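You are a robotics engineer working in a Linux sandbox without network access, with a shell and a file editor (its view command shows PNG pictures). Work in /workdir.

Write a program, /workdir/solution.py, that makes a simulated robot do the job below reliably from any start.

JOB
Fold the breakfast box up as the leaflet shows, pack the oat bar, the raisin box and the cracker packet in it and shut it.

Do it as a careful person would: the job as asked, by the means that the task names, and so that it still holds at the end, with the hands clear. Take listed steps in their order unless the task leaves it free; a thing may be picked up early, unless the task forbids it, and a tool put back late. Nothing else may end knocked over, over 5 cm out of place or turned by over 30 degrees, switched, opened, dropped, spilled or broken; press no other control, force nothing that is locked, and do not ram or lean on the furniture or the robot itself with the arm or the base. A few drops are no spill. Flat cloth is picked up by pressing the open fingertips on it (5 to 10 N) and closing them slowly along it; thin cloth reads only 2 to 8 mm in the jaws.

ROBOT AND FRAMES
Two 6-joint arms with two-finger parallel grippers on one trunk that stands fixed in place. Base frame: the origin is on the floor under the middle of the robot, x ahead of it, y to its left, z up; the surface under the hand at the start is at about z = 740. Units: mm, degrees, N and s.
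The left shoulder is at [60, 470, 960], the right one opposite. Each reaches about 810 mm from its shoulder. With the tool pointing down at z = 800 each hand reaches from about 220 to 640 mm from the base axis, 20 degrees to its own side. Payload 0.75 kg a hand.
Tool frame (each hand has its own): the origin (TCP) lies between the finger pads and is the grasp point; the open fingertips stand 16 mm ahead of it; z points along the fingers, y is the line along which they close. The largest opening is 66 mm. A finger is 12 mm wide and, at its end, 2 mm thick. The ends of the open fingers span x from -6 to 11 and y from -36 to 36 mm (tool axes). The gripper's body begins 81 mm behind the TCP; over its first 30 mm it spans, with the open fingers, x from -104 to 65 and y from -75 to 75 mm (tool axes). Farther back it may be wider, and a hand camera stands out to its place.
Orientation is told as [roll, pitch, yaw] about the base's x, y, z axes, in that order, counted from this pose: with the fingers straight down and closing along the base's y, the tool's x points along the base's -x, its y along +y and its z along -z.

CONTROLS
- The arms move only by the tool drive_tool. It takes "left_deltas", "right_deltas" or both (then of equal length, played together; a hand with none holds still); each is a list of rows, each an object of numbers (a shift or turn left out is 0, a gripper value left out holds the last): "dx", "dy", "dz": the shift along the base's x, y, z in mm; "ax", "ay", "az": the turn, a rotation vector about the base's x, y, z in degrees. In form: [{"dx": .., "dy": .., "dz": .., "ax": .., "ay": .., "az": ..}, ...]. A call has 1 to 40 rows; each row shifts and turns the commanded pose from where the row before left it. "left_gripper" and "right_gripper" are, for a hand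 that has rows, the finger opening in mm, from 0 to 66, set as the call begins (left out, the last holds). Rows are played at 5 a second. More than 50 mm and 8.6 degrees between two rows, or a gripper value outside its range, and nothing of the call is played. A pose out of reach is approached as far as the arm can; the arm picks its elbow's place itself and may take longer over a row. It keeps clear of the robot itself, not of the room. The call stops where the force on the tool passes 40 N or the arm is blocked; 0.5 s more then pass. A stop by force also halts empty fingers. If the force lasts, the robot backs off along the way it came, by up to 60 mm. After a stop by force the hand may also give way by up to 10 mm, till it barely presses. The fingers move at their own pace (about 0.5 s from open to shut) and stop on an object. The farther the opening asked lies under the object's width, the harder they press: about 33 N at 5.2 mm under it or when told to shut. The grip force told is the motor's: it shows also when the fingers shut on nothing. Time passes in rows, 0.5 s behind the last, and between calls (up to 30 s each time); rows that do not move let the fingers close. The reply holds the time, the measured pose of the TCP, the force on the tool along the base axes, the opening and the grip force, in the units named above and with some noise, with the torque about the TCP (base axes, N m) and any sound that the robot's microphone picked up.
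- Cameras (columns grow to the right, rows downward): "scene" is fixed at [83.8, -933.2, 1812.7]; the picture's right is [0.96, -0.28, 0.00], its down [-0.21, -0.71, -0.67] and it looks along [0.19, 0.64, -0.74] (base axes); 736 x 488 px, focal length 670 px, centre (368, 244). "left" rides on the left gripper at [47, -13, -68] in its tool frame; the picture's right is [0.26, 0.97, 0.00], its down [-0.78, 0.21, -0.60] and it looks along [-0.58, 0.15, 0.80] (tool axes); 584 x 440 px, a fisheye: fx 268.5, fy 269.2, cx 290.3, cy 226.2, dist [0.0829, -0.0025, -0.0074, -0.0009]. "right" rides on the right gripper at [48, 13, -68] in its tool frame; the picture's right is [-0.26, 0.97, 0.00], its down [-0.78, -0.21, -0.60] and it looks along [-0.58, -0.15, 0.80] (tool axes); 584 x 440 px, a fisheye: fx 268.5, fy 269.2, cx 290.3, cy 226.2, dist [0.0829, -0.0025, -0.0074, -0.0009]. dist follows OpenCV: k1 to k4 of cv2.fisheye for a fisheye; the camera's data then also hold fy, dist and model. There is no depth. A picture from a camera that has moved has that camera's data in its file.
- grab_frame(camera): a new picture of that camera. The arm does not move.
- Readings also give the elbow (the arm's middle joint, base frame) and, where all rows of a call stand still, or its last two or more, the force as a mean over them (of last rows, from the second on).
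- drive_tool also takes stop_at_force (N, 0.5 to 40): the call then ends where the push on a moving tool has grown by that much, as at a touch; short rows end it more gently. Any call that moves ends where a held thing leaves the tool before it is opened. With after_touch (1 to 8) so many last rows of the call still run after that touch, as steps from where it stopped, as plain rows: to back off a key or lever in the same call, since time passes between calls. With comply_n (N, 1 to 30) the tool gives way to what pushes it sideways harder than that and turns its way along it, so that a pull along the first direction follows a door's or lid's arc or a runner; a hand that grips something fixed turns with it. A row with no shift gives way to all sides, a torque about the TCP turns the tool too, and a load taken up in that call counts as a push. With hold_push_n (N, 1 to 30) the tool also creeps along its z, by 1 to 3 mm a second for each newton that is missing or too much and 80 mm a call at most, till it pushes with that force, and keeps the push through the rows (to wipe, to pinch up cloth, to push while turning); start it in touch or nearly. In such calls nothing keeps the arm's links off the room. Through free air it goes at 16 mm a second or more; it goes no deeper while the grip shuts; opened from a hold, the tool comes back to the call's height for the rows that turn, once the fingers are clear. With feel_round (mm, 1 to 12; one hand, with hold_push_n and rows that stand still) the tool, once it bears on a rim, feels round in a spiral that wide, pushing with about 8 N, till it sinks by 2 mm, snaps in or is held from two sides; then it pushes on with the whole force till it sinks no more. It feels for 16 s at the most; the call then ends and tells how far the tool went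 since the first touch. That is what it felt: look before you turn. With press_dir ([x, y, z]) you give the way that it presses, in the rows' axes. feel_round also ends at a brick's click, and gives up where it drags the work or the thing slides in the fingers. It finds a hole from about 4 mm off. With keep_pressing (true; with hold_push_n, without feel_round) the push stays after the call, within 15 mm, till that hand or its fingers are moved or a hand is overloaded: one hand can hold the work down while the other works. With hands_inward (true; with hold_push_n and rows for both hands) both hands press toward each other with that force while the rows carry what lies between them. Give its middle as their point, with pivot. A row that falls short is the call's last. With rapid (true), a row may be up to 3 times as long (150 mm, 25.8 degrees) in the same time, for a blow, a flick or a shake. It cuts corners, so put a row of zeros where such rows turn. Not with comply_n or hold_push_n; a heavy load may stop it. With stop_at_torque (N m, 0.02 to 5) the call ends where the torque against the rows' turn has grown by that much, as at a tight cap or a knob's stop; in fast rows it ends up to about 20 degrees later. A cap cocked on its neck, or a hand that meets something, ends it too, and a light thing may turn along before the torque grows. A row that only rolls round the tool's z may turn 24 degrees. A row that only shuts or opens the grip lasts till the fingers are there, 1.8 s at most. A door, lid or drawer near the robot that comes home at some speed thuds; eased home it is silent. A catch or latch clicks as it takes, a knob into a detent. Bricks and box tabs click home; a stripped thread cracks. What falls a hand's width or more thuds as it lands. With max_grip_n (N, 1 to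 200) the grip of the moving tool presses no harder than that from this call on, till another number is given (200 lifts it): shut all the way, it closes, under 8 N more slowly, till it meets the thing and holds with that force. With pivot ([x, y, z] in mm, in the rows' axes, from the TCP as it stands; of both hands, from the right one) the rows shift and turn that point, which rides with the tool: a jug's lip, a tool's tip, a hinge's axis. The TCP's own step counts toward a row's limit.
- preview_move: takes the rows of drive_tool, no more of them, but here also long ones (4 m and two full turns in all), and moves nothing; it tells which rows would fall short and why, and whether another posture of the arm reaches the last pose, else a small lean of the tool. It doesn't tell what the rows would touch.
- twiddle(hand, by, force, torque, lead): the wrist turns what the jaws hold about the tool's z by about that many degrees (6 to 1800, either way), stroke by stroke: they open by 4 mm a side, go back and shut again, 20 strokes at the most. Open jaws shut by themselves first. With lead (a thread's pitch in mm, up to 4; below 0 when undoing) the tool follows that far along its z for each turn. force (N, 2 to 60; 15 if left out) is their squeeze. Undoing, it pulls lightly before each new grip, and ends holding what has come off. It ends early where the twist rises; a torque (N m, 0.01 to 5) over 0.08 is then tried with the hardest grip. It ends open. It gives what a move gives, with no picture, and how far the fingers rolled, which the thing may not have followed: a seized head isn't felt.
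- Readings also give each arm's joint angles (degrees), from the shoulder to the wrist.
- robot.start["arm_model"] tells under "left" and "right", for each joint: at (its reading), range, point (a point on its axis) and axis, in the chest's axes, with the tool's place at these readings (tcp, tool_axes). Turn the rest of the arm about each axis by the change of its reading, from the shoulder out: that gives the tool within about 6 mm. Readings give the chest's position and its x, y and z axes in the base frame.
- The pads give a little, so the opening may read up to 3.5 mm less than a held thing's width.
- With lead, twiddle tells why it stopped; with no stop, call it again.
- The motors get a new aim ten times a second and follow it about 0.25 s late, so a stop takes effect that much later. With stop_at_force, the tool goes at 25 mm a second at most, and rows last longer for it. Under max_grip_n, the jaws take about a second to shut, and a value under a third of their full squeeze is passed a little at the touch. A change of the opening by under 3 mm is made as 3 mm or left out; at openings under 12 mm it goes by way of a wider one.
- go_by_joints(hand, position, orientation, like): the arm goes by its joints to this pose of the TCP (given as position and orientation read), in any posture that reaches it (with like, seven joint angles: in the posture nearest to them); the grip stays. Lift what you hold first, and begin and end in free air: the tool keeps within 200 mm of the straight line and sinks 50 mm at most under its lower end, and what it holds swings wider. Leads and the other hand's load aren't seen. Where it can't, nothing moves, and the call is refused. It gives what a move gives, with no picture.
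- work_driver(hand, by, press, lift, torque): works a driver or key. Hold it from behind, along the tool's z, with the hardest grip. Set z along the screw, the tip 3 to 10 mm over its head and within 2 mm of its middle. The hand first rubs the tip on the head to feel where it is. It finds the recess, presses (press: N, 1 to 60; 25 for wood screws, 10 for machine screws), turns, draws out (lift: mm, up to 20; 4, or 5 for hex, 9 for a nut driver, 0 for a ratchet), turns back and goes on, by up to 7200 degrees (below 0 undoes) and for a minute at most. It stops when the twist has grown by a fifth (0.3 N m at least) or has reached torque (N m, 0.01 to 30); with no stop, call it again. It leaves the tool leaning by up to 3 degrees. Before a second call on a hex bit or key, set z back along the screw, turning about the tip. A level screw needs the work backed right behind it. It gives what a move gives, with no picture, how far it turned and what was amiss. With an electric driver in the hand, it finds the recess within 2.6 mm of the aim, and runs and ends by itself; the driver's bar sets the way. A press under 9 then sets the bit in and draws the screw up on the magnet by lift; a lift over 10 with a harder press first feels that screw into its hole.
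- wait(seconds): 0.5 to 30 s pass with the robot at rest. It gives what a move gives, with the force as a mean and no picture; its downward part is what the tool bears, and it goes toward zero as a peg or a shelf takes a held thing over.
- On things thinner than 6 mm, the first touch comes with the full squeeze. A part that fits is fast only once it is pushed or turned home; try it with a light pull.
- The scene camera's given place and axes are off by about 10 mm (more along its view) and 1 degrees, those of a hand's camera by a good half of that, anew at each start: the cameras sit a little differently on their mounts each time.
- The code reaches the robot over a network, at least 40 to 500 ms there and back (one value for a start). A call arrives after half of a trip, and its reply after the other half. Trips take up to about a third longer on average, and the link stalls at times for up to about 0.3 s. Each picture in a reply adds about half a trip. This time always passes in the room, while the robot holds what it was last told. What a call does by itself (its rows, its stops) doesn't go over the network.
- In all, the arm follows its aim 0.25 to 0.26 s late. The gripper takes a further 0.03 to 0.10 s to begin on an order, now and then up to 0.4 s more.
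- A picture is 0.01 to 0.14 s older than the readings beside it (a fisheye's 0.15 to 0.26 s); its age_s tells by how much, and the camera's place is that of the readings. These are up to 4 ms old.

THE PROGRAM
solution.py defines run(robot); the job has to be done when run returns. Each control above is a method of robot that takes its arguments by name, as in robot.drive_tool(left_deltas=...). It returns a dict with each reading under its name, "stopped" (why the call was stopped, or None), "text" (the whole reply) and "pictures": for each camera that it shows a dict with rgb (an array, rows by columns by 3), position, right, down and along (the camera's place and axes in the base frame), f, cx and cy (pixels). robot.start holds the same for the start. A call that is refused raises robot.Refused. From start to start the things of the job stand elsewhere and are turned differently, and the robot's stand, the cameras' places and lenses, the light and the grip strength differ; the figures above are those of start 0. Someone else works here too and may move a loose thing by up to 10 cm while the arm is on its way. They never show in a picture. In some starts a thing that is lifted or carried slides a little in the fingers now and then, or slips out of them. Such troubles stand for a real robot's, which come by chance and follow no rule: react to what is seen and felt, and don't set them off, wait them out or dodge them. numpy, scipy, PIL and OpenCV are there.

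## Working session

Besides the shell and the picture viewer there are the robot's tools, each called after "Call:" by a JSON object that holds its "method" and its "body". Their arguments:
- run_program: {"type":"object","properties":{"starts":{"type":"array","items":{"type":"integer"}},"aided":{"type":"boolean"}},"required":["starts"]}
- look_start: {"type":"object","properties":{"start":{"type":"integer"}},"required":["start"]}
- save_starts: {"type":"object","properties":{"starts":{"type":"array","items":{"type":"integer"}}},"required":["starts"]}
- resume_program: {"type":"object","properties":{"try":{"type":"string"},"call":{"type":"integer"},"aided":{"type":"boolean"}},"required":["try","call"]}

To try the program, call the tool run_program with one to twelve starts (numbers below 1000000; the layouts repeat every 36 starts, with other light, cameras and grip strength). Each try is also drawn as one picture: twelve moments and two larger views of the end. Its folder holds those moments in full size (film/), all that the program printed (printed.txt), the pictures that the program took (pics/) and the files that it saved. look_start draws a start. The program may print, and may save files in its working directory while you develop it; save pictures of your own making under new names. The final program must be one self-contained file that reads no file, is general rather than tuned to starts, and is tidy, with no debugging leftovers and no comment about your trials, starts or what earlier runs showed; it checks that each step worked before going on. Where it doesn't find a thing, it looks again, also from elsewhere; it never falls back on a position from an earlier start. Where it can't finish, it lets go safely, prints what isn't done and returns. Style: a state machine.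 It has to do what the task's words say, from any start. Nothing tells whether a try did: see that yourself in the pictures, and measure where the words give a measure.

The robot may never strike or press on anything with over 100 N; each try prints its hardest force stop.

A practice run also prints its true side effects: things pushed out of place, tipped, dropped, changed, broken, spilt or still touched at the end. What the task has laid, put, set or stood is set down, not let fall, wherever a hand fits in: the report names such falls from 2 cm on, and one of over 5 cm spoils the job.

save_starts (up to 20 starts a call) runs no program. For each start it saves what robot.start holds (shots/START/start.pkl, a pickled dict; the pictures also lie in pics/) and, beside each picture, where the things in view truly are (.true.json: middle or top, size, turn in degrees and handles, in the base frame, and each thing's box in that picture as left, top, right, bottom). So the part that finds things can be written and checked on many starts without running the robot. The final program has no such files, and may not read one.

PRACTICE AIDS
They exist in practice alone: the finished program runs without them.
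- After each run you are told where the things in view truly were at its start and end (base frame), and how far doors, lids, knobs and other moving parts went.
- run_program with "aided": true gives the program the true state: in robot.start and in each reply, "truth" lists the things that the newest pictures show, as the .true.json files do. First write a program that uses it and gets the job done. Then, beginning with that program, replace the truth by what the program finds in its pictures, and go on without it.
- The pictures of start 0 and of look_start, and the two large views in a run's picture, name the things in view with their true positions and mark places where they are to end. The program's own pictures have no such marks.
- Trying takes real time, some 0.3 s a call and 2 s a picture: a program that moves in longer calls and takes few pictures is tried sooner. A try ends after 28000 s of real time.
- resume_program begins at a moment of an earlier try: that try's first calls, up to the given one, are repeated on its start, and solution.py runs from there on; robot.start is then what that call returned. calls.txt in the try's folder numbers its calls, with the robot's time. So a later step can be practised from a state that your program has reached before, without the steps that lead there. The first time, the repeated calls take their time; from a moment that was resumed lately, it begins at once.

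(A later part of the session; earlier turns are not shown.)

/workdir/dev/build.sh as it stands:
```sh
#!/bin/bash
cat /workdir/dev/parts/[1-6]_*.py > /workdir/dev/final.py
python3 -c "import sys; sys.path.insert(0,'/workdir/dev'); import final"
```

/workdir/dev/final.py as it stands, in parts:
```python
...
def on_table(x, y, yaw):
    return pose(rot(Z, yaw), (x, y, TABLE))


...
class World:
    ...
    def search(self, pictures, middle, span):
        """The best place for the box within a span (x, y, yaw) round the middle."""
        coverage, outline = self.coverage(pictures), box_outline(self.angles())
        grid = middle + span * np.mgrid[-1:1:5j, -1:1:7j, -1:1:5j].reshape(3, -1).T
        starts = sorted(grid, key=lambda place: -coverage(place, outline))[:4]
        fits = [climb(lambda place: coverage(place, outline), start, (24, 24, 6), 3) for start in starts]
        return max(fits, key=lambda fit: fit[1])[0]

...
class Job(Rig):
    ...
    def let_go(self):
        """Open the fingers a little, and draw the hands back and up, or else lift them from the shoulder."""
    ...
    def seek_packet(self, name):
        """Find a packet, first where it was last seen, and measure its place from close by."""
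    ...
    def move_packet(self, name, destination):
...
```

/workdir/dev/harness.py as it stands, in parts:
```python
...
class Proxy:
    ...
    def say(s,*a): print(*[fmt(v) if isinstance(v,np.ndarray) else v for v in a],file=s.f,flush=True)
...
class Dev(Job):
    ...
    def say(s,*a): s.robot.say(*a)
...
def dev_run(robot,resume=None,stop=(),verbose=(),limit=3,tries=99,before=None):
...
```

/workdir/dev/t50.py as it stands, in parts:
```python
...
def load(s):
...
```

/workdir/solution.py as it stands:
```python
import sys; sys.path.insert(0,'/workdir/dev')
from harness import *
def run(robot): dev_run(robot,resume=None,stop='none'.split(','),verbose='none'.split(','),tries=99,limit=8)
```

```bash
cd /workdir; cat dev/parts/5_rig.py
```

```text
# ---------------------------------------------------------------- moving the arms

ROW_KEYS = ("dx", "dy", "dz", "ax", "ay", "az")
NO_PUSH = np.zeros(3)
FULL_GRIP = 200


def told_pose(reply, hand):
    rotation = Rotation.from_euler("xyz", reply[hand + "_orientation"], degrees=True).as_matrix()
    return pose(rotation @ TOOL_DOWN, reply[hand + "_position"])


def row(step):
    return dict(zip(ROW_KEYS, map(float, step)))


class Arm:
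    """Keeps one arm's command, and learns how far sag and friction leave the arm behind it."""

    def __init__(self, hand, reply):
        self.hand = hand
        self.read(reply)
        self.command, self.aim = told_pose(reply, hand), self.q
        self.slip, self.push = np.zeros(6), NO_PUSH
        # The lag has a fixed part, the sag of shoulder and elbow, and the friction of each joint.
        self.lag = np.r_[np.zeros(6), -0.8, -0.5, 0.08, 0.8, 0.55, 0.2, 0.25, 0.2]
        self.cov = np.diag(np.square([3, 3, 4, 0.7, 0.7, 0.7, 0.4, 0.4, 0.05, 0.25, 0.2, 0.08, 0.08, 0.08]))
        terms = self.terms(self.q)
        self.lag[:6] = -np.linalg.solve(terms[:, :6], terms @ self.lag)

    def read(self, reply):
        told = np.delete(reply[self.hand + "_joint angles"], 2)
        q = joints_for(self.hand, told_pose(reply, self.hand), told)
        self.q = q if q is not None and abs(q - told).max() < 0.6 else told
        self.width = reply[self.hand + "_width"]
        self.force = np.array(reply[self.hand + "_wrist_force"])

    def jacobian(self, q):
        points, axes, tool = arm_frames(self.hand, q)
        return np.hstack([np.radians(np.cross(axes, tool[:3, 3] - points)), axes]).T, tool

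    def terms(self, q):
        jacobian, tool = self.jacobian(q)
        fixed = np.eye(6)
        fixed[3:, 3:] = tool[:3, :3]
        return np.hstack([fixed, (jacobian * weight_torques(self.hand, q))[:, 1:3], jacobian * self.slip])

    def command_for(self, q, push):
        """The command under which the arm comes to these joint readings and pushes with this force."""
        self.slip, self.aim = np.clip(self.slip + (q - self.aim) / 0.2, -1, 1), q
        jacobian, tool = self.jacobian(q)
        lead = self.terms(q) @ self.lag + jacobian @ (jacobian[:3].T @ push / STIFFNESS)
        return pose(expm(lead[3:]) @ tool[:3, :3], tool[:3, 3] + lead[:3])

    def learn(self):
        """Correct the lag by where the arm has come to rest in free air."""
        terms, (jacobian, tool) = self.terms(self.q), self.jacobian(self.q)
        miss = gap(tool, self.command) - terms @ self.lag
        if np.linalg.norm(miss[:3]) > 7:
            self.cov[:6, :6] += np.diag(miss ** 2)
        play = np.diag(np.square(0.06 + 0.35 * self.lag[8:] * (2 - abs(self.slip))))
        noise = jacobian @ play @ jacobian.T + np.diag([0.3] * 3 + [0.01] * 3)
        gain = self.cov @ terms.T @ np.linalg.inv(terms @ self.cov @ terms.T + noise)
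        self.lag = self.lag + gain @ miss
        self.cov = self.cov - gain @ terms @ self.cov + np.diag([0.05] * 3 + [0.002] * 3 + [0] * 8)

    def restart(self):
        """Take up the command anew, after the robot has set it to where the arm is."""
        self.aim, self.slip = self.q, np.zeros(6)
        self.command = self.command_for(self.q, -self.force)
        self.cov[:6, :6] += np.diag([9] * 3 + [0.3] * 3)


class Rig:
    """Moves the hands to true poses; most arguments are dicts by hand."""

    def __init__(self, robot):
        self.robot, self.reply, self.world = robot, robot.start, World()
        self.arms = {hand: Arm(hand, robot.start) for hand in HANDS}
        self.goal = {hand: self.at(hand) for hand in HANDS}
        self.clicks, self.table_seen = 0, np.zeros(len(NEAR_STRIP))

    def at(self, hand):
        return self.world.tool(hand, self.arms[hand].q)

    def table_edge(self):
        """The x of the table's near edge; 0 if it is not seen within the near strip."""
        return NEAR_STRIP[self.table_seen < 0].max(initial=0)

    def picture(self, hand):
        arm = self.arms[hand]
        picture = Picture(self.robot.grab_frame(camera=hand)["pictures"][hand], hand, arm.q, arm.width)
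        picture.discount_room(self.world.camera(picture), self.table_edge())
        return picture

    def joints(self, hand, tool):
        """Joint readings for a pose, in the usual posture; None out of reach."""
        q = self.world.readings_for(hand, tool, USUAL_JOINTS)
        if q is not None and q[4] < 0:
            q = q * (1, 1, 1, 1, -1, 1) + (0, 0, 0, 180, 0, 180)
        return None if q is None else np.r_[q[:3], wrap(q[3:])]

    def margin(self, hand, tools):
        """How far these poses keep the joints from their ends, and the wrist from being straight."""
        postures = [self.joints(hand, tool) for tool in tools]
        return min(-99.0 if q is None else min(joint_margin(q), q[4]) for q in postures)

    def within_reach(self, hand, tool):
        """The pose, drawn toward the hand's shoulder as far as the arm needs to reach it with ease."""
        step = pose(position=20 * unit((shoulder(hand) - tool[:3, 3]) * (1, 1, 0)))
        for _ in range(12):
            if self.margin(hand, [tool, inverse(step) @ tool]) > 5:
                break
            tool = step @ tool
        return tool

    def miss(self, hand):
        """The shift that the hand still lacks to its goal."""
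        return gap(self.at(hand), self.goal[hand])[:3]

    def can_reach(self, hand, tool, height):
        """Whether the robot itself finds the hand's way to this pose, and a little beyond it, in reach."""
        beyond = pose(position=(-10, 0, -6)) @ tool
        if self.margin(hand, [beyond, raised(tool, height)]) < 0:
            return False
        way = [self.joints(hand, step) for step in self.route(hand, raised(tool, 50), height)[::4] + [beyond]]
        if any(q is None for q in way):
            return False
        poses = [told_pose(self.reply, hand)] + [forward(hand, q) for q in way]
        rows = [row(gap(a, b)) for a, b in zip(poses, poses[1:])]
        return "fall short" not in self.robot.preview_move(**{hand + "_deltas": rows})["text"]

    def drive(self, rows, **options):
        """One call of the robot; returns why it ended early, if it did."""
        self.reply = self.robot.drive_tool(**{hand + "_deltas": rows[hand] for hand in rows}, **options)
        self.clicks += self.reply["text"].count("click")
        stopped, short = self.reply["stopped"], re.search(r"out of reach.*?: row (\d+)", self.reply["text"])
        cut_off = short and int(short[1]) < max(map(len, rows.values())) - 1
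        for hand, arm in self.arms.items():
            arm.read(self.reply)
            if stopped or cut_off and hand in rows:
                arm.restart()
        return stopped or ("a pose is out of reach" if cut_off else None)

    def rows_for(self, paths, rest, push):
        """Rows that lead the hands along their paths together, while their pushes change to the given ones."""
        count, joints = max(map(len, paths.values())), {}
        for hand, path in paths.items():
            joints[hand] = [self.arms[hand].aim]
            for tool in path + path[-1:] * (count + rest - len(path)):
                joints[hand].append(self.world.readings_for(hand, tool, joints[hand][-1]))
                if joint_margin(joints[hand][-1]) < 0:
                    raise Setback(f"the {hand} hand cannot reach its goal")
        rows = {hand: [] for hand in paths}
        for k in range(1, count + rest + 1):
            steps = {}
            for hand in paths:
                arm = self.arms[hand]
                force = arm.push + (push.get(hand, arm.push) - arm.push) * min(1, k / count)
                command = arm.command_for(joints[hand][k], force)
                steps[hand], arm.command = gap(arm.command, command), command
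            parts = 1 + int(max(max(np.linalg.norm(step[:3]) / 49.5, np.linalg.norm(step[3:]) / 8.5)
                                for step in steps.values()))
            for hand in paths:
                rows[hand] += [row(steps[hand] / parts)] * parts
        for hand in paths:
            self.arms[hand].push = push.get(hand, self.arms[hand].push)
        return rows

    def play(self, paths, grip, rest, push):
        rows = self.rows_for(paths, rest, push)
        openings = {hand + "_gripper": float(np.clip(width, 0, OPEN)) for hand, width in grip.items()}
        if grip:
            openings["max_grip_n"] = FULL_GRIP
        for first in range(0, max(map(len, rows.values())), 40):
            stopped = self.drive({hand: rows[hand][first:first + 40] for hand in rows}, **openings)
            if stopped:
                return stopped
        return None

    def go(self, goals, grip=None, push=None, rest=0, step=40.0, turn=7.0):
        """Move straight through a pose or a list of poses. Card that slips from the jaws does not end the move."""
        paths = {}
        for hand, tools in goals.items():
            tools = [self.goal[hand]] + (tools if isinstance(tools, list) else [tools])
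            paths[hand] = [tool for a, b in zip(tools, tools[1:]) for tool in between(a, b, step, turn)]
        for _ in range(3):
            stopped = self.play(paths, grip or {}, rest, push or {})
            if not stopped:
                self.goal.update({hand: path[-1] for hand, path in paths.items()})
                return
            if "left the tool" not in stopped:
                break
            for hand in HANDS:
                path = paths.get(hand, [self.goal[hand]])
                paths[hand] = path[np.argmin([np.linalg.norm(gap(self.at(hand), tool)) for tool in path]):]
        raise Setback(stopped)

    def glide(self, goals, **options):
        """Move through free air, and see to it that the hands arrive."""
        self.go(goals, rest=1, **options)
        for allowed in (40, 25, 16):
            misses = {hand: np.linalg.norm(self.miss(hand)) for hand in goals}
            for hand, miss in misses.items():
                if miss > allowed:
                    self.arms[hand].restart()
                    raise Setback(f"the {hand} hand fell short")
                self.arms[hand].learn()
            if max(misses.values()) < 6:
                return
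            self.go({hand: self.goal[hand] for hand in goals}, rest=1)

    def route(self, hand, tool, height):
        """Poses that lead up to a height, across by way of the joints, and down to the goal."""
        up, over = (raised(end, max(0, TABLE + height - apply(end, TIP)[2])) for end in (self.goal[hand], tool))
        first, last = self.joints(hand, up), self.joints(hand, over)
        if first is None or last is None:
            raise Setback(f"the {hand} hand cannot reach its goal")
        count = int(max(abs(last - first).max() / 6, np.linalg.norm(gap(up, over)[:3]) / 40)) + 1
        across = []
        for share in np.arange(1, count) / count:
            tool_here = self.world.tool(hand, first + (last - first) * share)
            level = (1 - share) * apply(up, TIP)[2] + share * apply(over, TIP)[2]
            across.append(raised(tool_here, level - apply(tool_here, TIP)[2]))
        return [up] + across + [over, tool]

    def travel(self, goals, height, **options):
        self.glide({hand: self.route(hand, tool, height) for hand, tool in goals.items()},
                   push=dict.fromkeys(goals, NO_PUSH), step=45, turn=8, **options)

    def jaws(self, hand, width, force=FULL_GRIP):
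        """Set the opening, and wait till the fingers are there or press with the force."""
        stopped = self.drive({hand: [{"dx": 0.0}]}, max_grip_n=force, **{hand + "_gripper": float(width)})
        if stopped and "left the tool" not in stopped:
            raise Setback(stopped)

    def press(self, hand, force):
        """Trim the downward push till the hand feels this force."""
        arm = self.arms[hand]
        for _ in range(2):
            if abs(force - arm.force[2]) > 3.5:
                self.go({hand: self.goal[hand]}, push={hand: arm.push - Z * np.clip(force - arm.force[2], -8, 12)})

    def insist(self, hand, most=22):
        """Raise the push till the hand is at its goal, or bears on something that does not yield."""
        arm = self.arms[hand]
        for _ in range(2):
            miss = self.miss(hand)
            if np.linalg.norm(miss) > 3 and np.linalg.norm(arm.force) < 34:
                jacobian = arm.jacobian(arm.q)[0][:3]
                force = arm.push + 0.8 * np.linalg.solve((jacobian / STIFFNESS) @ jacobian.T + 0.25 * np.eye(3), miss)
                self.go({hand: self.goal[hand]}, push={hand: force * min(1, most / np.linalg.norm(force))})

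    def drag(self, tool_at, start, end, force):
        """Press on something flat and take it along; tool_at(place, height) gives the hands' poses."""
        first, last = tool_at(start, 0), tool_at(end, 0)
        way = np.subtract(end, start)
        self.glide(tool_at(start, 8), step=10)
        self.go(first, push=dict.fromkeys(first, -force * Z), step=4, rest=1)
        levels = {hand: gap(first[hand], self.at(hand))[2] for hand in first}
        count = int(max(np.linalg.norm(way[:2]) / 8, abs(way[2]) / 1.5)) + 3
        stages = [tool_at(start + way * share, 0) for share in np.arange(1, count + 1) / count]
        push = {hand: force * (0.6 * unit(gap(first[hand], last[hand])[:3] + 1e-6) - Z) for hand in first}
        for part in (stages[:2], stages[2:]):
            self.go({hand: [raised(stage[hand], levels[hand]) for stage in part] for hand in first}, push=push)
        self.go(tool_at(end, 45), push=dict.fromkeys(first, NO_PUSH))
```

```bash
cd /workdir; cat dev/Q.sh; cat dev/C.sh; ls runs | tail -15; ls runs/131_start42 | head -30; grep -n -i "setback\|stop" runs/131_start42/log.txt | head; cat dev/harness.py
```

```text
#!/bin/bash
# very short summary
n=${1:-$(ls /workdir/runs | tail -1 | cut -c1-3)}
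for d in /workdir/runs/${n}_*; do
echo "$(basename $d): $(grep -o '> [a-z_]*' $d/log.txt | cut -c3- | sort | uniq -c | awk '{split("nip 3 sweep 4 fold_ear 4 break_wall_top 1 lock_front 1 break_back_wall 1 raise_back_wall 1 start_wing 2 fold_wing 2 fold_tuck 1 bring_lid_over 1 tuck_in 1",a," "); for(i=1;i<24;i+=2) N[a[i]]=a[i+1]; if(N[$2]!=$1) printf "%s=%s ",$2,$1}') | $(grep -E 'STOP|PRINT|Error' $d/log.txt | grep -v 'Setback.*stopped in' | cut -c1-70 | tr -s ' ' | tr '\n' ';') | look $(grep lastlook $d/log.txt | grep -o ' 0\.[0-9][0-9] ' | sort | head -1)"
done
#!/bin/bash
# condensed logs
n=${1:-$(ls /workdir/runs | tail -1 | cut -c1-3)}
python3 - /workdir/runs/${n}_* <<'P'
import sys,re
for d in sys.argv[1:]:
    print('==',d.split('/')[-1]); out=[]
    for l in open(d+'/log.txt'):
        l=re.sub(' +',' ',l.strip())
        if l.startswith('>'):
            w=l[2:].split(); out.append('\n'*0+w[0].replace('fold_','')+''.join(':'+x[0] for x in w[1:] if x not in('right','left')))
        elif l.startswith('survey') or l.startswith('blank'):
            m=re.search(r'^\w+ (\d+) .*err \[(.*?)\] *(tilt\d+)? *(\d+/\d+)(.*)',l)
            if not m: out.append('('+l[7:]+')'); continue
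            e=[float(v) for v in m[2].split()]; s=[]
            if max(abs(e[0]),abs(e[1]))>3 or abs(e[2])>1.2: s.append('ERR[%s]'%m[2])
            if m[3]: s.append(m[3])
            for k,a,b in re.findall(r'(\w+) (-?\d+)/(-?[\d.]+)',m[5]):
                if abs(float(a)-float(b))>8: s.append('%s %s/%.0f'%(k,a,float(b)))
                elif k in('ns','fs','inner','nw','fw','tuck','front','lid') and not(k in('ns','fs') and float(b)>85 and 'ear' in ' '.join(out[-3:])): s.append('%s %.0f'%(k,float(b)))
            out.append('(%s)'%' '.join([m[1]]+s))
        elif l.startswith('STOP'): out.append('STOP%s:%s'%(l.split()[1],'left tool' if 'left the tool' in l else re.sub(r'.*\((\w)\w+ hand\).*at (\d+) N.*',r'\1\2N',l)[:40]))
        elif l.startswith('PRINT'): 
            if 'stopped in' not in l: out.append('\n  !!'+l[6:90])
        elif l.startswith('TEXT'): out.append('"'+l[5:60]+'"')
        elif l.startswith('END') or l.startswith('Trace') or 'Error' in l or l.startswith('File'): out.append(l)
    print(' '.join(out))
P
127_start45
127_start47
128_start40
129_start40
130_start40
131_start40
131_start42
131_start44
131_start46
131_start48
131_start49
131_start51
131_start52
131_start53
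131_start54
calls.txt
film
film.png
im_002.pkl
im_003.pkl
im_005.pkl
im_006.pkl
im_008.pkl
im_009.pkl
im_011.pkl
im_012.pkl
im_014.pkl
im_016.pkl
im_018.pkl
im_020.pkl
im_022.pkl
im_024.pkl
im_027.pkl
im_029.pkl
im_038.pkl
im_040.pkl
im_043.pkl
im_045.pkl
im_054.pkl
im_056.pkl
im_057.pkl
im_059.pkl
im_066.pkl
im_067.pkl
im_069.pkl
42:   STOP 152 stopped in row 6 (right hand): the force on the tool passed its limit at 40 N (the readings are from after the stop); the commanded pose is now the me
43:PRINT Setback at the side walls: stopped in row 6 (right hand): the force on the tool passed its limit at 40 N (the readings are from after the stop); the commanded pose is now the measured one
import sys,pickle,copy,time,traceback,json,os
sys.path.insert(0,'/workdir/dev')
import final
from final import *
TN={'far side':'left side','near side':'right side','far front ear':'left front ear','near front ear':'right front ear','far back ear':'left back ear','near back ear':'right back ear','front':'front wall','top':'wall top','inner':'inner wall','back':'back wall','lid':'lid','far wing':'left lid wing','near wing':'right lid wing','tuck':'lid flap'}
SH={k:''.join(w[0] for w in k.split()) if ' ' in k else k for k in TN}
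def fmt(a): return '['+' '.join('%.0f'%v if abs(v)>=20 else '%.1f'%v for v in np.ravel(a))+']'
class Proxy:
    def __init__(s,robot): s.robot=robot; s.start=robot.start; s.Refused=robot.Refused; s.n=0; s.truth={}; s.f=open('log.txt','w'); s.t=robot.start['time_s']; s.take(robot.start)
    def take(s,r):
        for t in r.get('truth',[]): s.truth[t['name']]=dict(t,n=s.n)
        s.t=r.get('time_s',s.t)
    def say(s,*a): print(*[fmt(v) if isinstance(v,np.ndarray) else v for v in a],file=s.f,flush=True)
    def __getattr__(s,k):
        def call(**kw):
            r=getattr(s.robot,k)(**kw); s.n+=1; s.take(r)
            if k=='drive_tool':
                if r['stopped']: s.say('   STOP',s.n,r['stopped'][:150])
                for l in r['text'].split('\n'):
                    if l.startswith('heard') or 'short' in l: s.say('   TEXT',s.n,l[:200])
            if k=='preview_move' and 'short' in r['text']: s.say('   PREVIEW',r['text'][:200].replace('\n','|'))
            return r
        return call
def true_place(T):
    b=T['breakfast box']; ref={'front wall':(0,125.7),'back wall':(0,-125.7),'left side':(120.65,0),'right side':(-120.65,0),'inner wall':(0,180),'lid':(0,-246.4)}
    A=[(0,0)];B=[b['centre'][:2]]
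    for k,v in ref.items():
        t=T.get('breakfast box '+k)
        if t and t['n']==b['n'] and t['centre'][2]<743 and abs(t['now'])<2: A.append(v);B.append(t['centre'][:2])
    if len(A)<3: return np.r_[b['centre'][:2],wrap(b['yaw']-180)]
    A=np.array(A)@[1,1j];B=np.array(B)@[1,1j]
    z=((B-B.mean())*np.conj(A-A.mean())).sum(); z/=abs(z); c=B.mean()-z*A.mean()
    return np.array([c.real,c.imag,np.degrees(np.angle(z))])
class Dev(Job):
    verbose=()
    def say(s,*a): s.robot.say(*a)
    def picture(s,hand):
        data=s.robot.grab_frame(camera=hand)['pictures'][hand]; p=Picture(data,hand,s.arms[hand].q,s.arms[hand].width); data['width']=s.arms[hand].width; data['edge']=s.table_edge()
        p.discount_room(s.world.camera(p),s.table_edge())
        p.file=os.getcwd()+'/im_%03d.pkl'%s.robot.n; pickle.dump((data,hand,p.joints,s.world,dict(s.robot.truth)),open(p.file,'wb')); return p
    def true_angles(s): return {k:s.robot.truth['breakfast box '+v]['now'] for k,v in TN.items() if 'breakfast box '+v in s.robot.truth}
    def report(s,tag):
        T=s.robot.truth
        if 'breakfast box' not in T: return s.say(tag,s.robot.n,s.world.place(),getattr(s.world,'fit',''),*['%s %.0f'%(SH[k],v) for k,v in s.world.angles().items() if abs(v)>1])
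        tp=true_place(T); ta=s.true_angles(); out=[]
        for k,v in s.world.angles().items():
            t=ta.get(k)
            if t is not None and (abs(v-t)>3 or (k in s.changed and abs(t)>1)): out.append('%s %.0f/%s'%(SH[k],v,t if T['breakfast box '+TN[k]]['n']>=s.robot.n-1 else '(%s)'%t))
        s.say(tag,s.robot.n,'t%d'%s.robot.t,s.world.place(),'err',s.world.place()-tp,'tilt%d'%T['breakfast box']['tilt'] if T['breakfast box']['tilt'] else '','%d/%d'%tuple(getattr(s.world,'fit',(0,0))),*out)
    def survey(s):
        was=s.fresh; s.changed=list(s.doubts)
        try: super().survey()
        finally:
            if not was: s.report('  survey')
    def survey_blank(s):
        s.changed=[]; super().survey_blank(); s.report('  blank')
    def note_packets(s,p):
        pickle.dump((s.world,p.file,p.hand,p.joints,dict(s.robot.truth)),open('pk_%03d.pkl'%s.robot.n,'wb'))
        seen=super().note_packets(p); T=s.robot.truth
        s.say('  packets',s.robot.n,*['%s %s%s'%(n[:3],fmt(s.packets[n].round()),'e'+fmt(np.r_[s.packets[n][:2]-T[n]['centre'][:2],wrap(s.packets[n][2]-T[n]['yaw'],180)]) if n in T else '') for n in seen])
        return seen
    def go(s,goals,*a,**kw):
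        super().go(goals,*a,**kw)
        fr=sys._getframe(1); 
        while fr.f_code.co_name in('glide','travel','swing','insist','press','drag','pin_lid','bear'): fr=fr.f_back
        if fr.f_code.co_name in s.verbose:
            B=s.world.box(); ta=s.true_angles(); out=[]
            for h in goals: out+=[h[0],apply(inverse(B)@s.at(h),TIP),'e',B[:3,:3].T@gap(s.goal[h],s.at(h))[:3],'F',(B[:3,:3].T@s.arms[h].force).round().astype(int).tolist(),'w%.0f'%s.arms[h].width]
            b=s.robot.truth.get('breakfast box')
            s.say('    %s:%d'%(fr.f_code.co_name,fr.f_lineno-fr.f_code.co_firstlineno),s.robot.n,*out,*['%s=%s'%(SH[k],ta.get(k)) for k in s.doubts],*(b['centre'][:2] if b else ''))
    def jaws(s,hand,*a,**kw):
        super().jaws(hand,*a,**kw); fr=sys._getframe(1)
        if fr.f_code.co_name in s.verbose: ta=s.true_angles(); s.say('    jaws',s.robot.n,'w%.1f'%s.arms[hand].width,'g%.0f'%s.reply[hand+'_gripper_force'],apply(inverse(s.world.box())@s.at(hand),TIP),*['%s=%s'%(SH[k],ta.get(k)) for k in s.doubts])
    def step(s):
        d={k:v for k,v in s.__dict__.items() if k not in('robot','reply')}
        pickle.dump((d,s.robot.n,s.robot.truth),open('step_%03d.pkl'%s.robot.n,'wb'))
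        if s.state in s.stop: raise KeyboardInterrupt
        s.say(s.state.upper(),s.robot.n); super().step()
    def attempt(s,name,limit): return super().attempt(name,min(limit,s.limit if name.startswith('setback') else s.tries))
for name in ('drag_blank','move_box','nudge_packet','tip_over','move_packet','nip','sweep','fold_ear','break_wall_top','lock_front','break_back_wall','raise_back_wall','fold_wing','start_wing','fold_tuck','bring_lid_over','tuck_in','let_go'):
    def wrapped(s,*a,_n=name,**k):
        s.say('  >',_n,*[v for v in a if isinstance(v,(str,list))]); return getattr(Job,_n)(s,*a,**k)
    setattr(Dev,name,wrapped)
_obs=World.observe
def observe(w,pictures,doubts=None,panels=NAMES):
    J=CUR[0]; before=copy.deepcopy(w); ok=_obs(w,pictures,doubts,panels)
    pickle.dump((before,[(p.file,p.hand,p.joints) for p in pictures],doubts,panels,dict(J.robot.truth),w),open('obs_%03d.pkl'%J.robot.n,'wb'))
    if not ok or J.state in('find_box','lay_out') and 'cal' in J.verbose: J.changed=[]; J.report('  observe %s'%ok)
    return ok
_fp=final.find_packet
def find_packet(picture,camera,packet):
    r=_fp(picture,camera,packet); fr=sys._getframe(1)
    if fr.f_code.co_name=='grasp':
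        J=CUR[0]; n=fr.f_locals['name']; J.say('  lastlook',n,'%.2f'%r[1],r[0] is not None and r[0][:2]-J.packets[n][:2])
    return r
final.find_packet=find_packet
CUR=[None]
def dev_run(robot,resume=None,stop=(),verbose=(),limit=3,tries=99,before=None):
    P=Proxy(robot); J=Dev(P); CUR[0]=J; World.observe=observe; J.changed=[]
    final.print=lambda *a: (P.say('PRINT',*a),print(*a))
    if resume:
        d,P.n,T=pickle.load(open('/workdir/runs/'+resume,'rb')); J.__dict__.update(d); P.truth=T; J.table_seen=d.get('table_seen',J.table_seen)
        if J.state in list(STEPS)[6:]: [J.world.set_crease(k,v,0.05) for k,v in LOCKED_FRONT.items()]
    J.stop,J.verbose,J.limit,J.tries=stop,verbose,limit,tries
    try:
        if before: before(J)
        J.run()
    except KeyboardInterrupt: pass
    except Exception: P.say(traceback.format_exc()[-900:])
    P.say('END',P.n,'t',P.t)
```

```bash
cd /workdir; sed -n 28,60p runs/131_start42/log.txt | cut -c1-220; echo; sed -n 1,45p runs/131_start53/log.txt | cut -c1-220; cat runs/131_start53/printed.txt; ls runs/131_start42/step_*
```

```text
LAY_OUT 74
  blank 77 t135 [403 -59 1.8] err [0.9 -0.1 -0.8]  0/0
SIDE_WALLS 92
  survey 95 t171 [404 -57 2.1] err [1.7 2.2 -0.4]  0/0
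  > nip right near side
SIDE_WALLS 103
  survey 106 t189 [404 -57 2.1] err [1.7 2.7 -0.4]  0/0 ns 11/(15.2)
  > sweep near side
SIDE_WALLS 129
  survey 132 t220 [407 -54 2.6] err [1.4 2.6 -0.5]  0/0 ns 91/(88.6) nfe -41/-39.1 nbe -37/-39.2
  > move_box
SIDE_WALLS 141
  survey 144 t242 [379 -50 0.2] err [1.8 3.3 -0.4]  0/0
  > nip right far side
   STOP 152 stopped in row 6 (right hand): the force on the tool passed its limit at 40 N (the readings are from after the stop); the commanded pose is now the me
PRINT Setback at the side walls: stopped in row 6 (right hand): the force on the tool passed its limit at 40 N (the readings are from after the stop); the commanded pose is now the measured one
  > let_go
SIDE_WALLS 156
  survey 160 t266 [359 -61 -1.6] err [1.7 3.3 -0.5]  0/0 fs 10/(10.0)
  > move_box
SIDE_WALLS 169
  survey 172 t288 [379 -51 -0.0] err [1.5 3.6 -0.4]  0/0
  > sweep far side
SIDE_WALLS 200
  survey 203 t323 [375 -53 -1.9] err [1.6 3.3 -0.5]  0/0 fs 86/(84.9) ffe -37/-34.3 fbe -35/-34.3
EARS 203
  > fold_ear right far far back ear
EARS 218
  survey 221 t362 [377 -54 -2.0] err [2.0 3.0 -0.4]  0/0 fbe 88/88.5
  > fold_ear left far far front ear
EARS 236
  survey 239 t401 [378 -54 -2.0] err [2.0 2.9 -0.5]  0/0 ffe 87/87.7
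  > move_box

FIND_BOX 0
MAKE_ROOM 12
  packets 14 oat [244 291 118]e[1.6 8.6 -0.6] rai [337 345 27]e[-1.6 17.0 -0.3] cra [528 213 173]e[5.3 6.3 7.3]
  packets 16 oat [245 288 118]e[3.2 5.6 -0.8]
  packets 18 cra [523 215 166]e[0.5 8.0 0.5]
  > move_packet cracker packet
  packets 21 cra [526 204 167]e[-8.7 53 -1.2]
  lastlook cracker packet 0.89 [10.2 -50]
PRINT Setback at moving the packets aside: the cracker packet has been moved
  > let_go
MAKE_ROOM 27
  packets 29 cra [536 154 169]e[1.3 6.9 0.5]
  > move_packet cracker packet
  packets 32 cra [536 152 169]e[0.8 5.0 0.8]
  lastlook cracker packet 0.94 [0.0 -0.1]
   STOP 37 stopped in row 5 (left hand): the held thing left the tool; the commanded pose is now the measured one
  packets 43
  packets 45 cra [535 189 170]e[5.5 6.5 -0.3]
  packets 47 cra [531 190 171]e[0.8 7.8 0.6]
MAKE_ROOM 47
  packets 49 cra [531 191 171]e[1.3 9.0 1.2]
  > move_packet cracker packet
  packets 52 cra [529 188 170]e[-0.5 5.6 -0.3]
  lastlook cracker packet 0.94 [-0.1 0.2]
   STOP 57 stopped in row 5 (left hand): the held thing left the tool; the commanded pose is now the measured one
  packets 62
  packets 64 cra [528 205 173]e[4.3 5.9 1.9]
  packets 66 cra [525 207 171]e[0.9 8.3 -0.4]
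MAKE_ROOM 66
  packets 68 cra [525 207 171]e[1.1 8.4 -0.0]
  > move_packet cracker packet
  packets 71 cra [524 204 172]e[0.1 4.5 1.0]
  lastlook cracker packet 0.93 [0.0 -0.2]
   STOP 76 stopped in row 10 (left hand): the held thing left the tool; the commanded pose is now the measured one
  packets 81 cra [451 343 181]e[1.0 6.8 2.1]
MAKE_ROOM 81
LAY_OUT 81
  blank 84 t151 [353 24 16.1] err [2.2 8.4 -0.2]  0/0
  > move_box
  > drag_blank
LAY_OUT 91
  blank 94 t173 [397 -49 1.8] err [2.4 8.3 -0.2]  0/0
SIDE_WALLS 109
  survey 112 t213 [395 -50 2.0] err [0.6 6.9 -0.0]  0/0
  > nip right near side
Setback at moving the packets aside: the cracker packet has been moved
The box is folded, packed and shut.
runs/131_start42/step_000.pkl
runs/131_start42/step_012.pkl
runs/131_start42/step_038.pkl
runs/131_start42/step_054.pkl
runs/131_start42/step_064.pkl
runs/131_start42/step_074.pkl
runs/131_start42/step_092.pkl
runs/131_start42/step_103.pkl
runs/131_start42/step_129.pkl
runs/131_start42/step_141.pkl
runs/131_start42/step_156.pkl
runs/131_start42/step_169.pkl
runs/131_start42/step_200.pkl
runs/131_start42/step_203.pkl
runs/131_start42/step_218.pkl
runs/131_start42/step_236.pkl
runs/131_start42/step_248.pkl
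runs/131_start42/step_266.pkl
runs/131_start42/step_284.pkl
runs/131_start42/step_287.pkl
runs/131_start42/step_296.pkl
runs/131_start42/step_307.pkl
runs/131_start42/step_327.pkl
runs/131_start42/step_345.pkl
runs/131_start42/step_348.pkl
runs/131_start42/step_363.pkl
runs/131_start42/step_366.pkl
runs/131_start42/step_379.pkl
runs/131_start42/step_391.pkl
runs/131_start42/step_394.pkl
runs/131_start42/step_408.pkl
runs/131_start42/step_437.pkl
runs/131_start42/step_454.pkl
runs/131_start42/step_491.pkl
runs/131_start42/step_494.pkl
runs/131_start42/step_507.pkl
runs/131_start42/step_510.pkl
runs/131_start42/step_526.pkl
runs/131_start42/step_545.pkl
runs/131_start42/step_556.pkl
runs/131_start42/step_579.pkl
runs/131_start42/step_582.pkl
runs/131_start42/step_602.pkl
```

```bash
cd /workdir; sed -n 28,84p runs/131_start53/calls.txt | cut -c1-200; grep -c "left the tool" runs/1[12][0-9]_*/log.txt runs/131*/log.txt | grep -v ":0"
```

```text
28 46.6 s drive_tool
29 46.8 s grab_frame
30 47.3 s preview_move
31 54.1 s drive_tool
32 54.2 s grab_frame
33 55.9 s drive_tool
34 56.3 s grab_frame
35 58.2 s drive_tool
36 59.9 s drive_tool
37 62.2 s drive_tool
38 64.6 s drive_tool
39 65.7 s drive_tool
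40 67.2 s drive_tool
41 68.3 s drive_tool
42 75.1 s drive_tool
43 75.3 s grab_frame
44 78.2 s drive_tool
45 78.4 s grab_frame
46 81.4 s drive_tool
47 81.6 s grab_frame
48 83.3 s drive_tool
49 83.5 s grab_frame
50 84.0 s preview_move
51 91.0 s drive_tool
52 91.1 s grab_frame
53 92.8 s drive_tool
54 93.0 s grab_frame
55 94.9 s drive_tool
56 96.6 s drive_tool
57 98.8 s drive_tool
58 101.1 s drive_tool
59 102.4 s drive_tool
60 103.5 s drive_tool
61 110.3 s drive_tool
62 110.5 s grab_frame
63 113.4 s drive_tool
64 113.6 s grab_frame
65 116.6 s drive_tool
66 116.8 s grab_frame
67 118.6 s drive_tool
68 118.8 s grab_frame
69 119.3 s preview_move
70 126.3 s drive_tool
71 126.5 s grab_frame
72 128.2 s drive_tool
73 128.4 s grab_frame
74 130.4 s drive_tool
75 132.1 s drive_tool
76 135.6 s drive_tool
77 136.7 s drive_tool
78 138.0 s drive_tool
79 139.1 s drive_tool
80 145.9 s drive_tool
81 146.1 s grab_frame
82 151.5 s drive_tool
83 151.7 s grab_frame
84 152.1 s grab_frame
runs/111_start19/log.txt:1
runs/131_start53/log.txt:3
```

```bash
cd /workdir; grep -n "PACKETS = " -B12 -A8 dev/final.py; python3 - <<'P'
import re,glob
for f in sorted(glob.glob('runs/1[12][0-9]_*/log.txt')+glob.glob('runs/131*/log.txt')):
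    last='';out=[]
    for l in open(f):
        if l.startswith('  >'): last=l.strip()
        if 'left the tool' in l and 'STOP' in l: out.append(last[2:]+' '+re.search(r'row \d+',l)[0])
    if any('packet' in o for o in out): print(f,out)
P
```

```text
518-
519-def edge_errors(picture, camera, angles, edges):
520-    panel, points, pixels, normals = edges
521-    seen = picture.project(apply(inverse(camera), carry(panel_poses(angles)[panel], points)))
522-    return ((seen - pixels) * normals).sum(1)
523-
524-
525-# ---------------------------------------------------------------- the packets
526-# A packet's berth lies in the box frame. Along one long side its print has a plain band, white (1) or dark (-1).
527-# Its colour is told from log(red / green) and log(green / blue): 1 and more where a pixel has some of it.
528-
529-Packet = namedtuple("Packet", "length width height berth band colour")
530:PACKETS = {
531-    "oat bar": Packet(105, 36, 20, (0, -52, 0), 1, lambda red, yellow: np.minimum(-red / 0.15, yellow / 0.06)),
532-    "raisin box": Packet(62, 42, 19, (38, 25, 90), 1, lambda red, yellow: np.minimum(red / 0.05, -yellow / 0.17)),
533-    "cracker packet": Packet(85, 50, 20, (-31, 30, 90), -1, lambda red, yellow: np.minimum.reduce(
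534-        [(yellow - 2.6 * red) / 0.25, yellow / 0.35, (red + 0.2) / 0.05])),
535-}
536-PLAIN_BAND = 0.21
537-
538-
runs/111_start19/log.txt ['move_packet oat bar row 4']
runs/131_start53/log.txt ['move_packet cracker packet row 5', 'move_packet cracker packet row 5', 'move_packet cracker packet row 10']
```

```bash
cd /workdir; ls runs/131_start53/step_* | head; cat dev/S.sh; python3 - <<'P'
import pickle,sys
sys.path.insert(0,'dev')
import harness
for n in (32,34,43,45,52,54,62,71,73,81):
    d=pickle.load(open('runs/131_start53/im_%03d.pkl'%n,'rb'))
    T=d[4]; print(n,{k:(T[k]['centre'],T[k].get('yaw'),T[k].get('tilt'),T[k]['n']) for k in ('cracker packet',) if k in T})
P
```

```text
runs/131_start53/step_000.pkl
runs/131_start53/step_012.pkl
runs/131_start53/step_027.pkl
runs/131_start53/step_047.pkl
runs/131_start53/step_066.pkl
runs/131_start53/step_081.pkl
runs/131_start53/step_091.pkl
runs/131_start53/step_109.pkl
runs/131_start53/step_120.pkl
runs/131_start53/step_149.pkl
#!/bin/bash
# S.sh resume stop verbose tries
r=None; [ "$1" != - ] && r="'$(cd /workdir/runs; ls -d ${1%/*}* | head -1)/step_$(printf %03d ${1#*/}).pkl'"
cat > /workdir/solution.py <<F
import sys; sys.path.insert(0,'/workdir/dev')
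from harness import *
def run(robot): dev_run(robot,resume=$r,stop='$2'.split(','),verbose='$3'.split(','),tries=${4:-99},limit=8)
F
bash /workdir/dev/build.sh; tail -1 /workdir/solution.py
32 {'cracker packet': ([535.0, 147.0, 750.0], -12.0, 0, 32)}
34 {'cracker packet': ([535.0, 147.0, 750.0], -12.0, 0, 34)}
43 {'cracker packet': ([530.0, 182.0, 750.0], -10.0, 0, 43)}
45 {'cracker packet': ([530.0, 182.0, 750.0], -10.0, 0, 45)}
52 {'cracker packet': ([530.0, 182.0, 750.0], -10.0, 0, 52)}
54 {'cracker packet': ([530.0, 182.0, 750.0], -10.0, 0, 54)}
62 {'cracker packet': ([524.0, 199.0, 750.0], -9.0, 0, 62)}
71 {'cracker packet': ([524.0, 199.0, 750.0], -9.0, 0, 71)}
73 {'cracker packet': ([524.0, 199.0, 750.0], -9.0, 0, 73)}
81 {'cracker packet': ([450.0, 336.0, 750.0], -1.0, 0, 81)}
```

```bash
cd /workdir; bash dev/S.sh 131_start53/27 lay_out set_down,grasp
```

```text
def run(robot): dev_run(robot,resume='131_start53/step_027.pkl',stop='lay_out'.split(','),verbose='set_down,grasp'.split(','),tries=99,limit=8)
```

Call:
{"method": "resume_program", "body": {"try": "runs/131_start53", "call": 27, "aided": true}}

```text
start 53: the program ran to its end; ended at 75 s after 16 calls; force stops 0; side effects: none; picture: runs/132_start53/film.png
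truly, at the start (base frame, mm): breakfast box middle [351.0, 15.0, 741.0], turned -164.0 degrees; oat bar middle [242.0, 282.0, 750.0], turned 119.0 degrees; breakfast box inside top [351.0, 14.0, 743.0], turned -164.0 degrees; raisin box middle [339.0, 328.0, 749.0], turned -153.0 degrees; cracker packet middle [523.0, 207.0, 750.0], turned -14.0 degrees; breakfast box right side middle [235.0, -18.0, 741.0], turned to 0.0 degrees (shut 90.0, open 0.0); breakfast box right back ear middle [271.0, -139.0, 741.0], turned to 0.0 degrees (shut 90.0, open 0.0); breakfast box back wall middle [386.0, -105.0, 741.0], turned to -0.0 degrees (shut 90.0, open 0.0); breakfast box right front ear middle [199.0, 104.0, 741.0], turned to -0.0 degrees (shut 90.0, open 0.0); breakfast box front wall middle [315.0, 136.0, 741.0], turned to -0.0 degrees (shut 90.0, open 0.0); breakfast box wall top middle [308.0, 162.0, 741.0], turned to 0.0 degrees (shut 90.0, open 0.0); breakfast box left side middle [467.0, 49.0, 741.0], turned to 0.0 degrees (shut 90.0, open 0.0); breakfast box inner wall middle [300.0, 188.0, 741.0], turned to 0.0 degrees (shut 90.0, open 0.0); breakfast box left back ear middle [502.0, -71.0, 741.0], turned to 0.0 degrees (shut 90.0, open 0.0); breakfast box left front ear middle [431.0, 172.0, 741.0], turned to -0.0 degrees (shut 90.0, open 0.0); breakfast box right lid wing middle [315.0, -255.0, 741.0], turned to 0.0 degrees (shut 90.0, open 0.0)
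truly, at the end (base frame, mm): breakfast box middle [351.0, 15.0, 741.0], turned -164.0 degrees; oat bar middle [242.0, 282.0, 750.0], turned 119.0 degrees; breakfast box inside top [351.0, 14.0, 743.0], turned -164.0 degrees; raisin box middle [339.0, 328.0, 749.0], turned -153.0 degrees; cracker packet middle [448.0, 336.0, 750.0], turned 0.0 degrees; breakfast box left front ear middle [431.0, 172.0, 741.0], turned to -0.0 degrees (shut 90.0, open 0.0); breakfast box inner wall middle [300.0, 188.0, 741.0], turned to 0.0 degrees (shut 90.0, open 0.0); breakfast box wall top middle [308.0, 162.0, 741.0], turned to 0.0 degrees (shut 90.0, open 0.0); breakfast box front wall middle [315.0, 136.0, 741.0], turned to -0.0 degrees (shut 90.0, open 0.0); breakfast box lid flap middle [453.0, -332.0, 741.0], turned to 0.0 degrees (shut 90.0, open 0.0); breakfast box lid middle [420.0, -221.0, 741.0], turned to 0.0 degrees (shut 90.0, open 0.0); breakfast box right lid wing middle [315.0, -255.0, 741.0], turned to 0.0 degrees (shut 90.0, open 0.0); breakfast box left side middle [467.0, 49.0, 741.0], turned to 0.0 degrees (shut 90.0, open 0.0); breakfast box left lid wing middle [528.0, -193.0, 741.0], turned to 0.0 degrees (shut 90.0, open 0.0); breakfast box back wall middle [386.0, -105.0, 741.0], turned to -0.0 degrees (shut 90.0, open 0.0); breakfast box right front ear middle [199.0, 104.0, 741.0], turned to -0.0 degrees (shut 90.0, open 0.0)
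truly, parts that move: breakfast box right side turns from 90 (shut) to 0 (open) degrees: 0 at the start, 0 to 0 on the way, 0 at the end; breakfast box right back ear turns from 90 (shut) to 0 (open) degrees: 0 at the start, 0 to 0 on the way, 0 at the end; breakfast box back wall turns from 90 (shut) to 0 (open) degrees: -0 at the start, -0 to -0 on the way, -0 at the end; breakfast box right front ear turns from 90 (shut) to 0 (open) degrees: -0 at the start, -0 to -0 on the way, -0 at the end; breakfast box front wall turns from 90 (shut) to 0 (open) degrees: -0 at the start, -0 to -0 on the way, -0 at the end; breakfast box wall top turns from 90 (shut) to 0 (open) degrees: 0 at the start, 0 to 0 on the way, 0 at the end; breakfast box left side turns from 90 (shut) to 0 (open) degrees: 0 at the start, 0 to 0 on the way, 0 at the end; breakfast box inner wall turns from 90 (shut) to 0 (open) degrees: 0 at the start, 0 to 0 on the way, 0 at the end
```

```bash
cd /workdir; cat runs/132_start53/log.txt | cut -c1-200
```

```text
MAKE_ROOM 27
  packets 29 cra [537 154 169]e[2.1 7.0 0.5]
  > move_packet cracker packet
  packets 32 cra [536 153 168]e[0.7 5.6 -0.1]
    grasp:3 33 l [214 73 32] e [0.9 1.0 1.3] F [1, -2, 3] w66 351.0 15.0
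  lastlook cracker packet 0.94 [-0.2 -0.2]
    grasp:7 35 l [214 73 6.3] e [0.9 0.4 1.4] F [1, -2, 4] w66 351.0 15.0
    jaws 36 w49.0 g9 [213 74 3.0]
    set_down:4 37 l [182 277 24] e [-0.7 0.9 -0.5] F [1, -2, 3] w49 351.0 15.0
    set_down:6 38 l [181 279 17.1] e [-2.3 2.6 -1.7] F [-1, 1, 4] w49 351.0 15.0
    set_down:7 39 l [183 278 7.2] e [-0.4 1.7 2.3] F [-4, 4, 13] w49 351.0 15.0
    jaws 40 w60.2 g0 [182 279 3.7]
    set_down:11 41 l [183 277 75] e [0.1 0.3 0.2] F [0, 0, -7] w60 351.0 15.0
  packets 43 cra [449 343 182]e[0.9 6.9 1.6]
MAKE_ROOM 43
END 43 t 74.9
```

```bash
cd /workdir; cat > solution.py <<'F'
import sys; sys.path.insert(0,'/workdir/dev')
from harness import *
def test(J):
    spots=[(520,150,0),(450,340,0)]
    base=Dev.jaws
    for force in (10,18):
        def jaws(s,hand,width,force=200,F=force): return base(s,hand,width,force=F if force==10 else force)
        Dev.jaws=jaws
        J.say('FORCE',force)
        for k in range(10):
            try:
                J.seek_packet('cracker packet')
                J.move_packet('cracker packet',on_table(*spots[(k+1)%2]))
            except Setback as e:
                J.say('setback',e); J.let_go()
    raise KeyboardInterrupt
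def run(robot): dev_run(robot,resume='131_start53/step_027.pkl',stop=['lay_out'],verbose=[],tries=99,limit=8,before=test)
F
```

```text
(no output)
```

Call:
{"method": "resume_program", "body": {"try": "runs/131_start53", "call": 27, "aided": true}}

```text
start 53: the program ran to its end; ended at 644 s after 331 calls; force stops 0; side effects: none; picture: runs/133_start53/film.png
truly, at the start (base frame, mm): breakfast box middle [351.0, 15.0, 741.0], turned -164.0 degrees; oat bar middle [242.0, 282.0, 750.0], turned 119.0 degrees; breakfast box inside top [351.0, 14.0, 743.0], turned -164.0 degrees; raisin box middle [339.0, 328.0, 749.0], turned -153.0 degrees; cracker packet middle [523.0, 207.0, 750.0], turned -14.0 degrees; breakfast box right side middle [235.0, -18.0, 741.0], turned to 0.0 degrees (shut 90.0, open 0.0); breakfast box right back ear middle [271.0, -139.0, 741.0], turned to 0.0 degrees (shut 90.0, open 0.0); breakfast box back wall middle [386.0, -105.0, 741.0], turned to -0.0 degrees (shut 90.0, open 0.0); breakfast box right front ear middle [199.0, 104.0, 741.0], turned to -0.0 degrees (shut 90.0, open 0.0); breakfast box front wall middle [315.0, 136.0, 741.0], turned to -0.0 degrees (shut 90.0, open 0.0); breakfast box wall top middle [308.0, 162.0, 741.0], turned to 0.0 degrees (shut 90.0, open 0.0); breakfast box left side middle [467.0, 49.0, 741.0], turned to 0.0 degrees (shut 90.0, open 0.0); breakfast box inner wall middle [300.0, 188.0, 741.0], turned to 0.0 degrees (shut 90.0, open 0.0); breakfast box left back ear middle [502.0, -71.0, 741.0], turned to 0.0 degrees (shut 90.0, open 0.0); breakfast box left front ear middle [431.0, 172.0, 741.0], turned to -0.0 degrees (shut 90.0, open 0.0); breakfast box right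 lid wing middle [315.0, -255.0, 741.0], turned to 0.0 degrees (shut 90.0, open 0.0)
truly, at the end (base frame, mm): breakfast box middle [351.0, 15.0, 741.0], turned -164.0 degrees; oat bar middle [242.0, 282.0, 750.0], turned 119.0 degrees; breakfast box inside top [351.0, 14.0, 743.0], turned -164.0 degrees; raisin box middle [339.0, 328.0, 749.0], turned -153.0 degrees; cracker packet middle [520.0, 143.0, 750.0], turned 0.0 degrees; breakfast box left front ear middle [431.0, 172.0, 741.0], turned to -0.0 degrees (shut 90.0, open 0.0); breakfast box left side middle [467.0, 49.0, 741.0], turned to 0.0 degrees (shut 90.0, open 0.0); breakfast box front wall middle [315.0, 136.0, 741.0], turned to -0.0 degrees (shut 90.0, open 0.0); breakfast box wall top middle [308.0, 162.0, 741.0], turned to 0.0 degrees (shut 90.0, open 0.0); breakfast box inner wall middle [300.0, 188.0, 741.0], turned to 0.0 degrees (shut 90.0, open 0.0); breakfast box left back ear middle [502.0, -71.0, 741.0], turned to 0.0 degrees (shut 90.0, open 0.0); breakfast box lid flap middle [453.0, -332.0, 741.0], turned to 0.0 degrees (shut 90.0, open 0.0); breakfast box lid middle [420.0, -221.0, 741.0], turned to 0.0 degrees (shut 90.0, open 0.0); breakfast box right lid wing middle [315.0, -255.0, 741.0], turned to 0.0 degrees (shut 90.0, open 0.0); breakfast box back wall middle [386.0, -105.0, 741.0], turned to -0.0 degrees (shut 90.0, open 0.0); breakfast box left lid wing middle [528.0, -193.0, 741.0], turned to 0.0 degrees (shut 90.0, open 0.0)
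truly, parts that move: breakfast box right side turns from 90 (shut) to 0 (open) degrees: 0 at the start, 0 to 0 on the way, 0 at the end; breakfast box right back ear turns from 90 (shut) to 0 (open) degrees: 0 at the start, 0 to 0 on the way, 0 at the end; breakfast box back wall turns from 90 (shut) to 0 (open) degrees: -0 at the start, -0 to -0 on the way, -0 at the end; breakfast box right front ear turns from 90 (shut) to 0 (open) degrees: -0 at the start, -0 to -0 on the way, -0 at the end; breakfast box front wall turns from 90 (shut) to 0 (open) degrees: -0 at the start, -0 to -0 on the way, -0 at the end; breakfast box wall top turns from 90 (shut) to 0 (open) degrees: 0 at the start, 0 to 0 on the way, 0 at the end; breakfast box left side turns from 90 (shut) to 0 (open) degrees: 0 at the start, 0 to 0 on the way, 0 at the end; breakfast box inner wall turns from 90 (shut) to 0 (open) degrees: 0 at the start, 0 to 0 on the way, 0 at the end
```

```bash
cd /workdir; grep -v "packets\|lastlook" runs/133_start53/log.txt | cut -c1-90
```

```text
FORCE 10
  > move_packet cracker packet
   STOP 37 stopped in row 6 (left hand): the held thing left the tool; the commanded pose 
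  > move_packet cracker packet
  > move_packet cracker packet
  > move_packet cracker packet
  > move_packet cracker packet
  > move_packet cracker packet
  > move_packet cracker packet
  > move_packet cracker packet
   STOP 161 stopped in row 10 (left hand): the held thing left the tool; the commanded pos
  > move_packet cracker packet
  > move_packet cracker packet
FORCE 18
  > move_packet cracker packet
  > move_packet cracker packet
  > move_packet cracker packet
  > move_packet cracker packet
  > move_packet cracker packet
  > move_packet cracker packet
  > move_packet cracker packet
  > move_packet cracker packet
  > move_packet cracker packet
  > move_packet cracker packet
END 358 t 643.4
```

```bash
cd /workdir; sed -i 's/for force in (10,18)/for force in (18,18,10)/' solution.py; cat solution.py | sed -n 6p
```

```text
    for force in (18,18,10):
```

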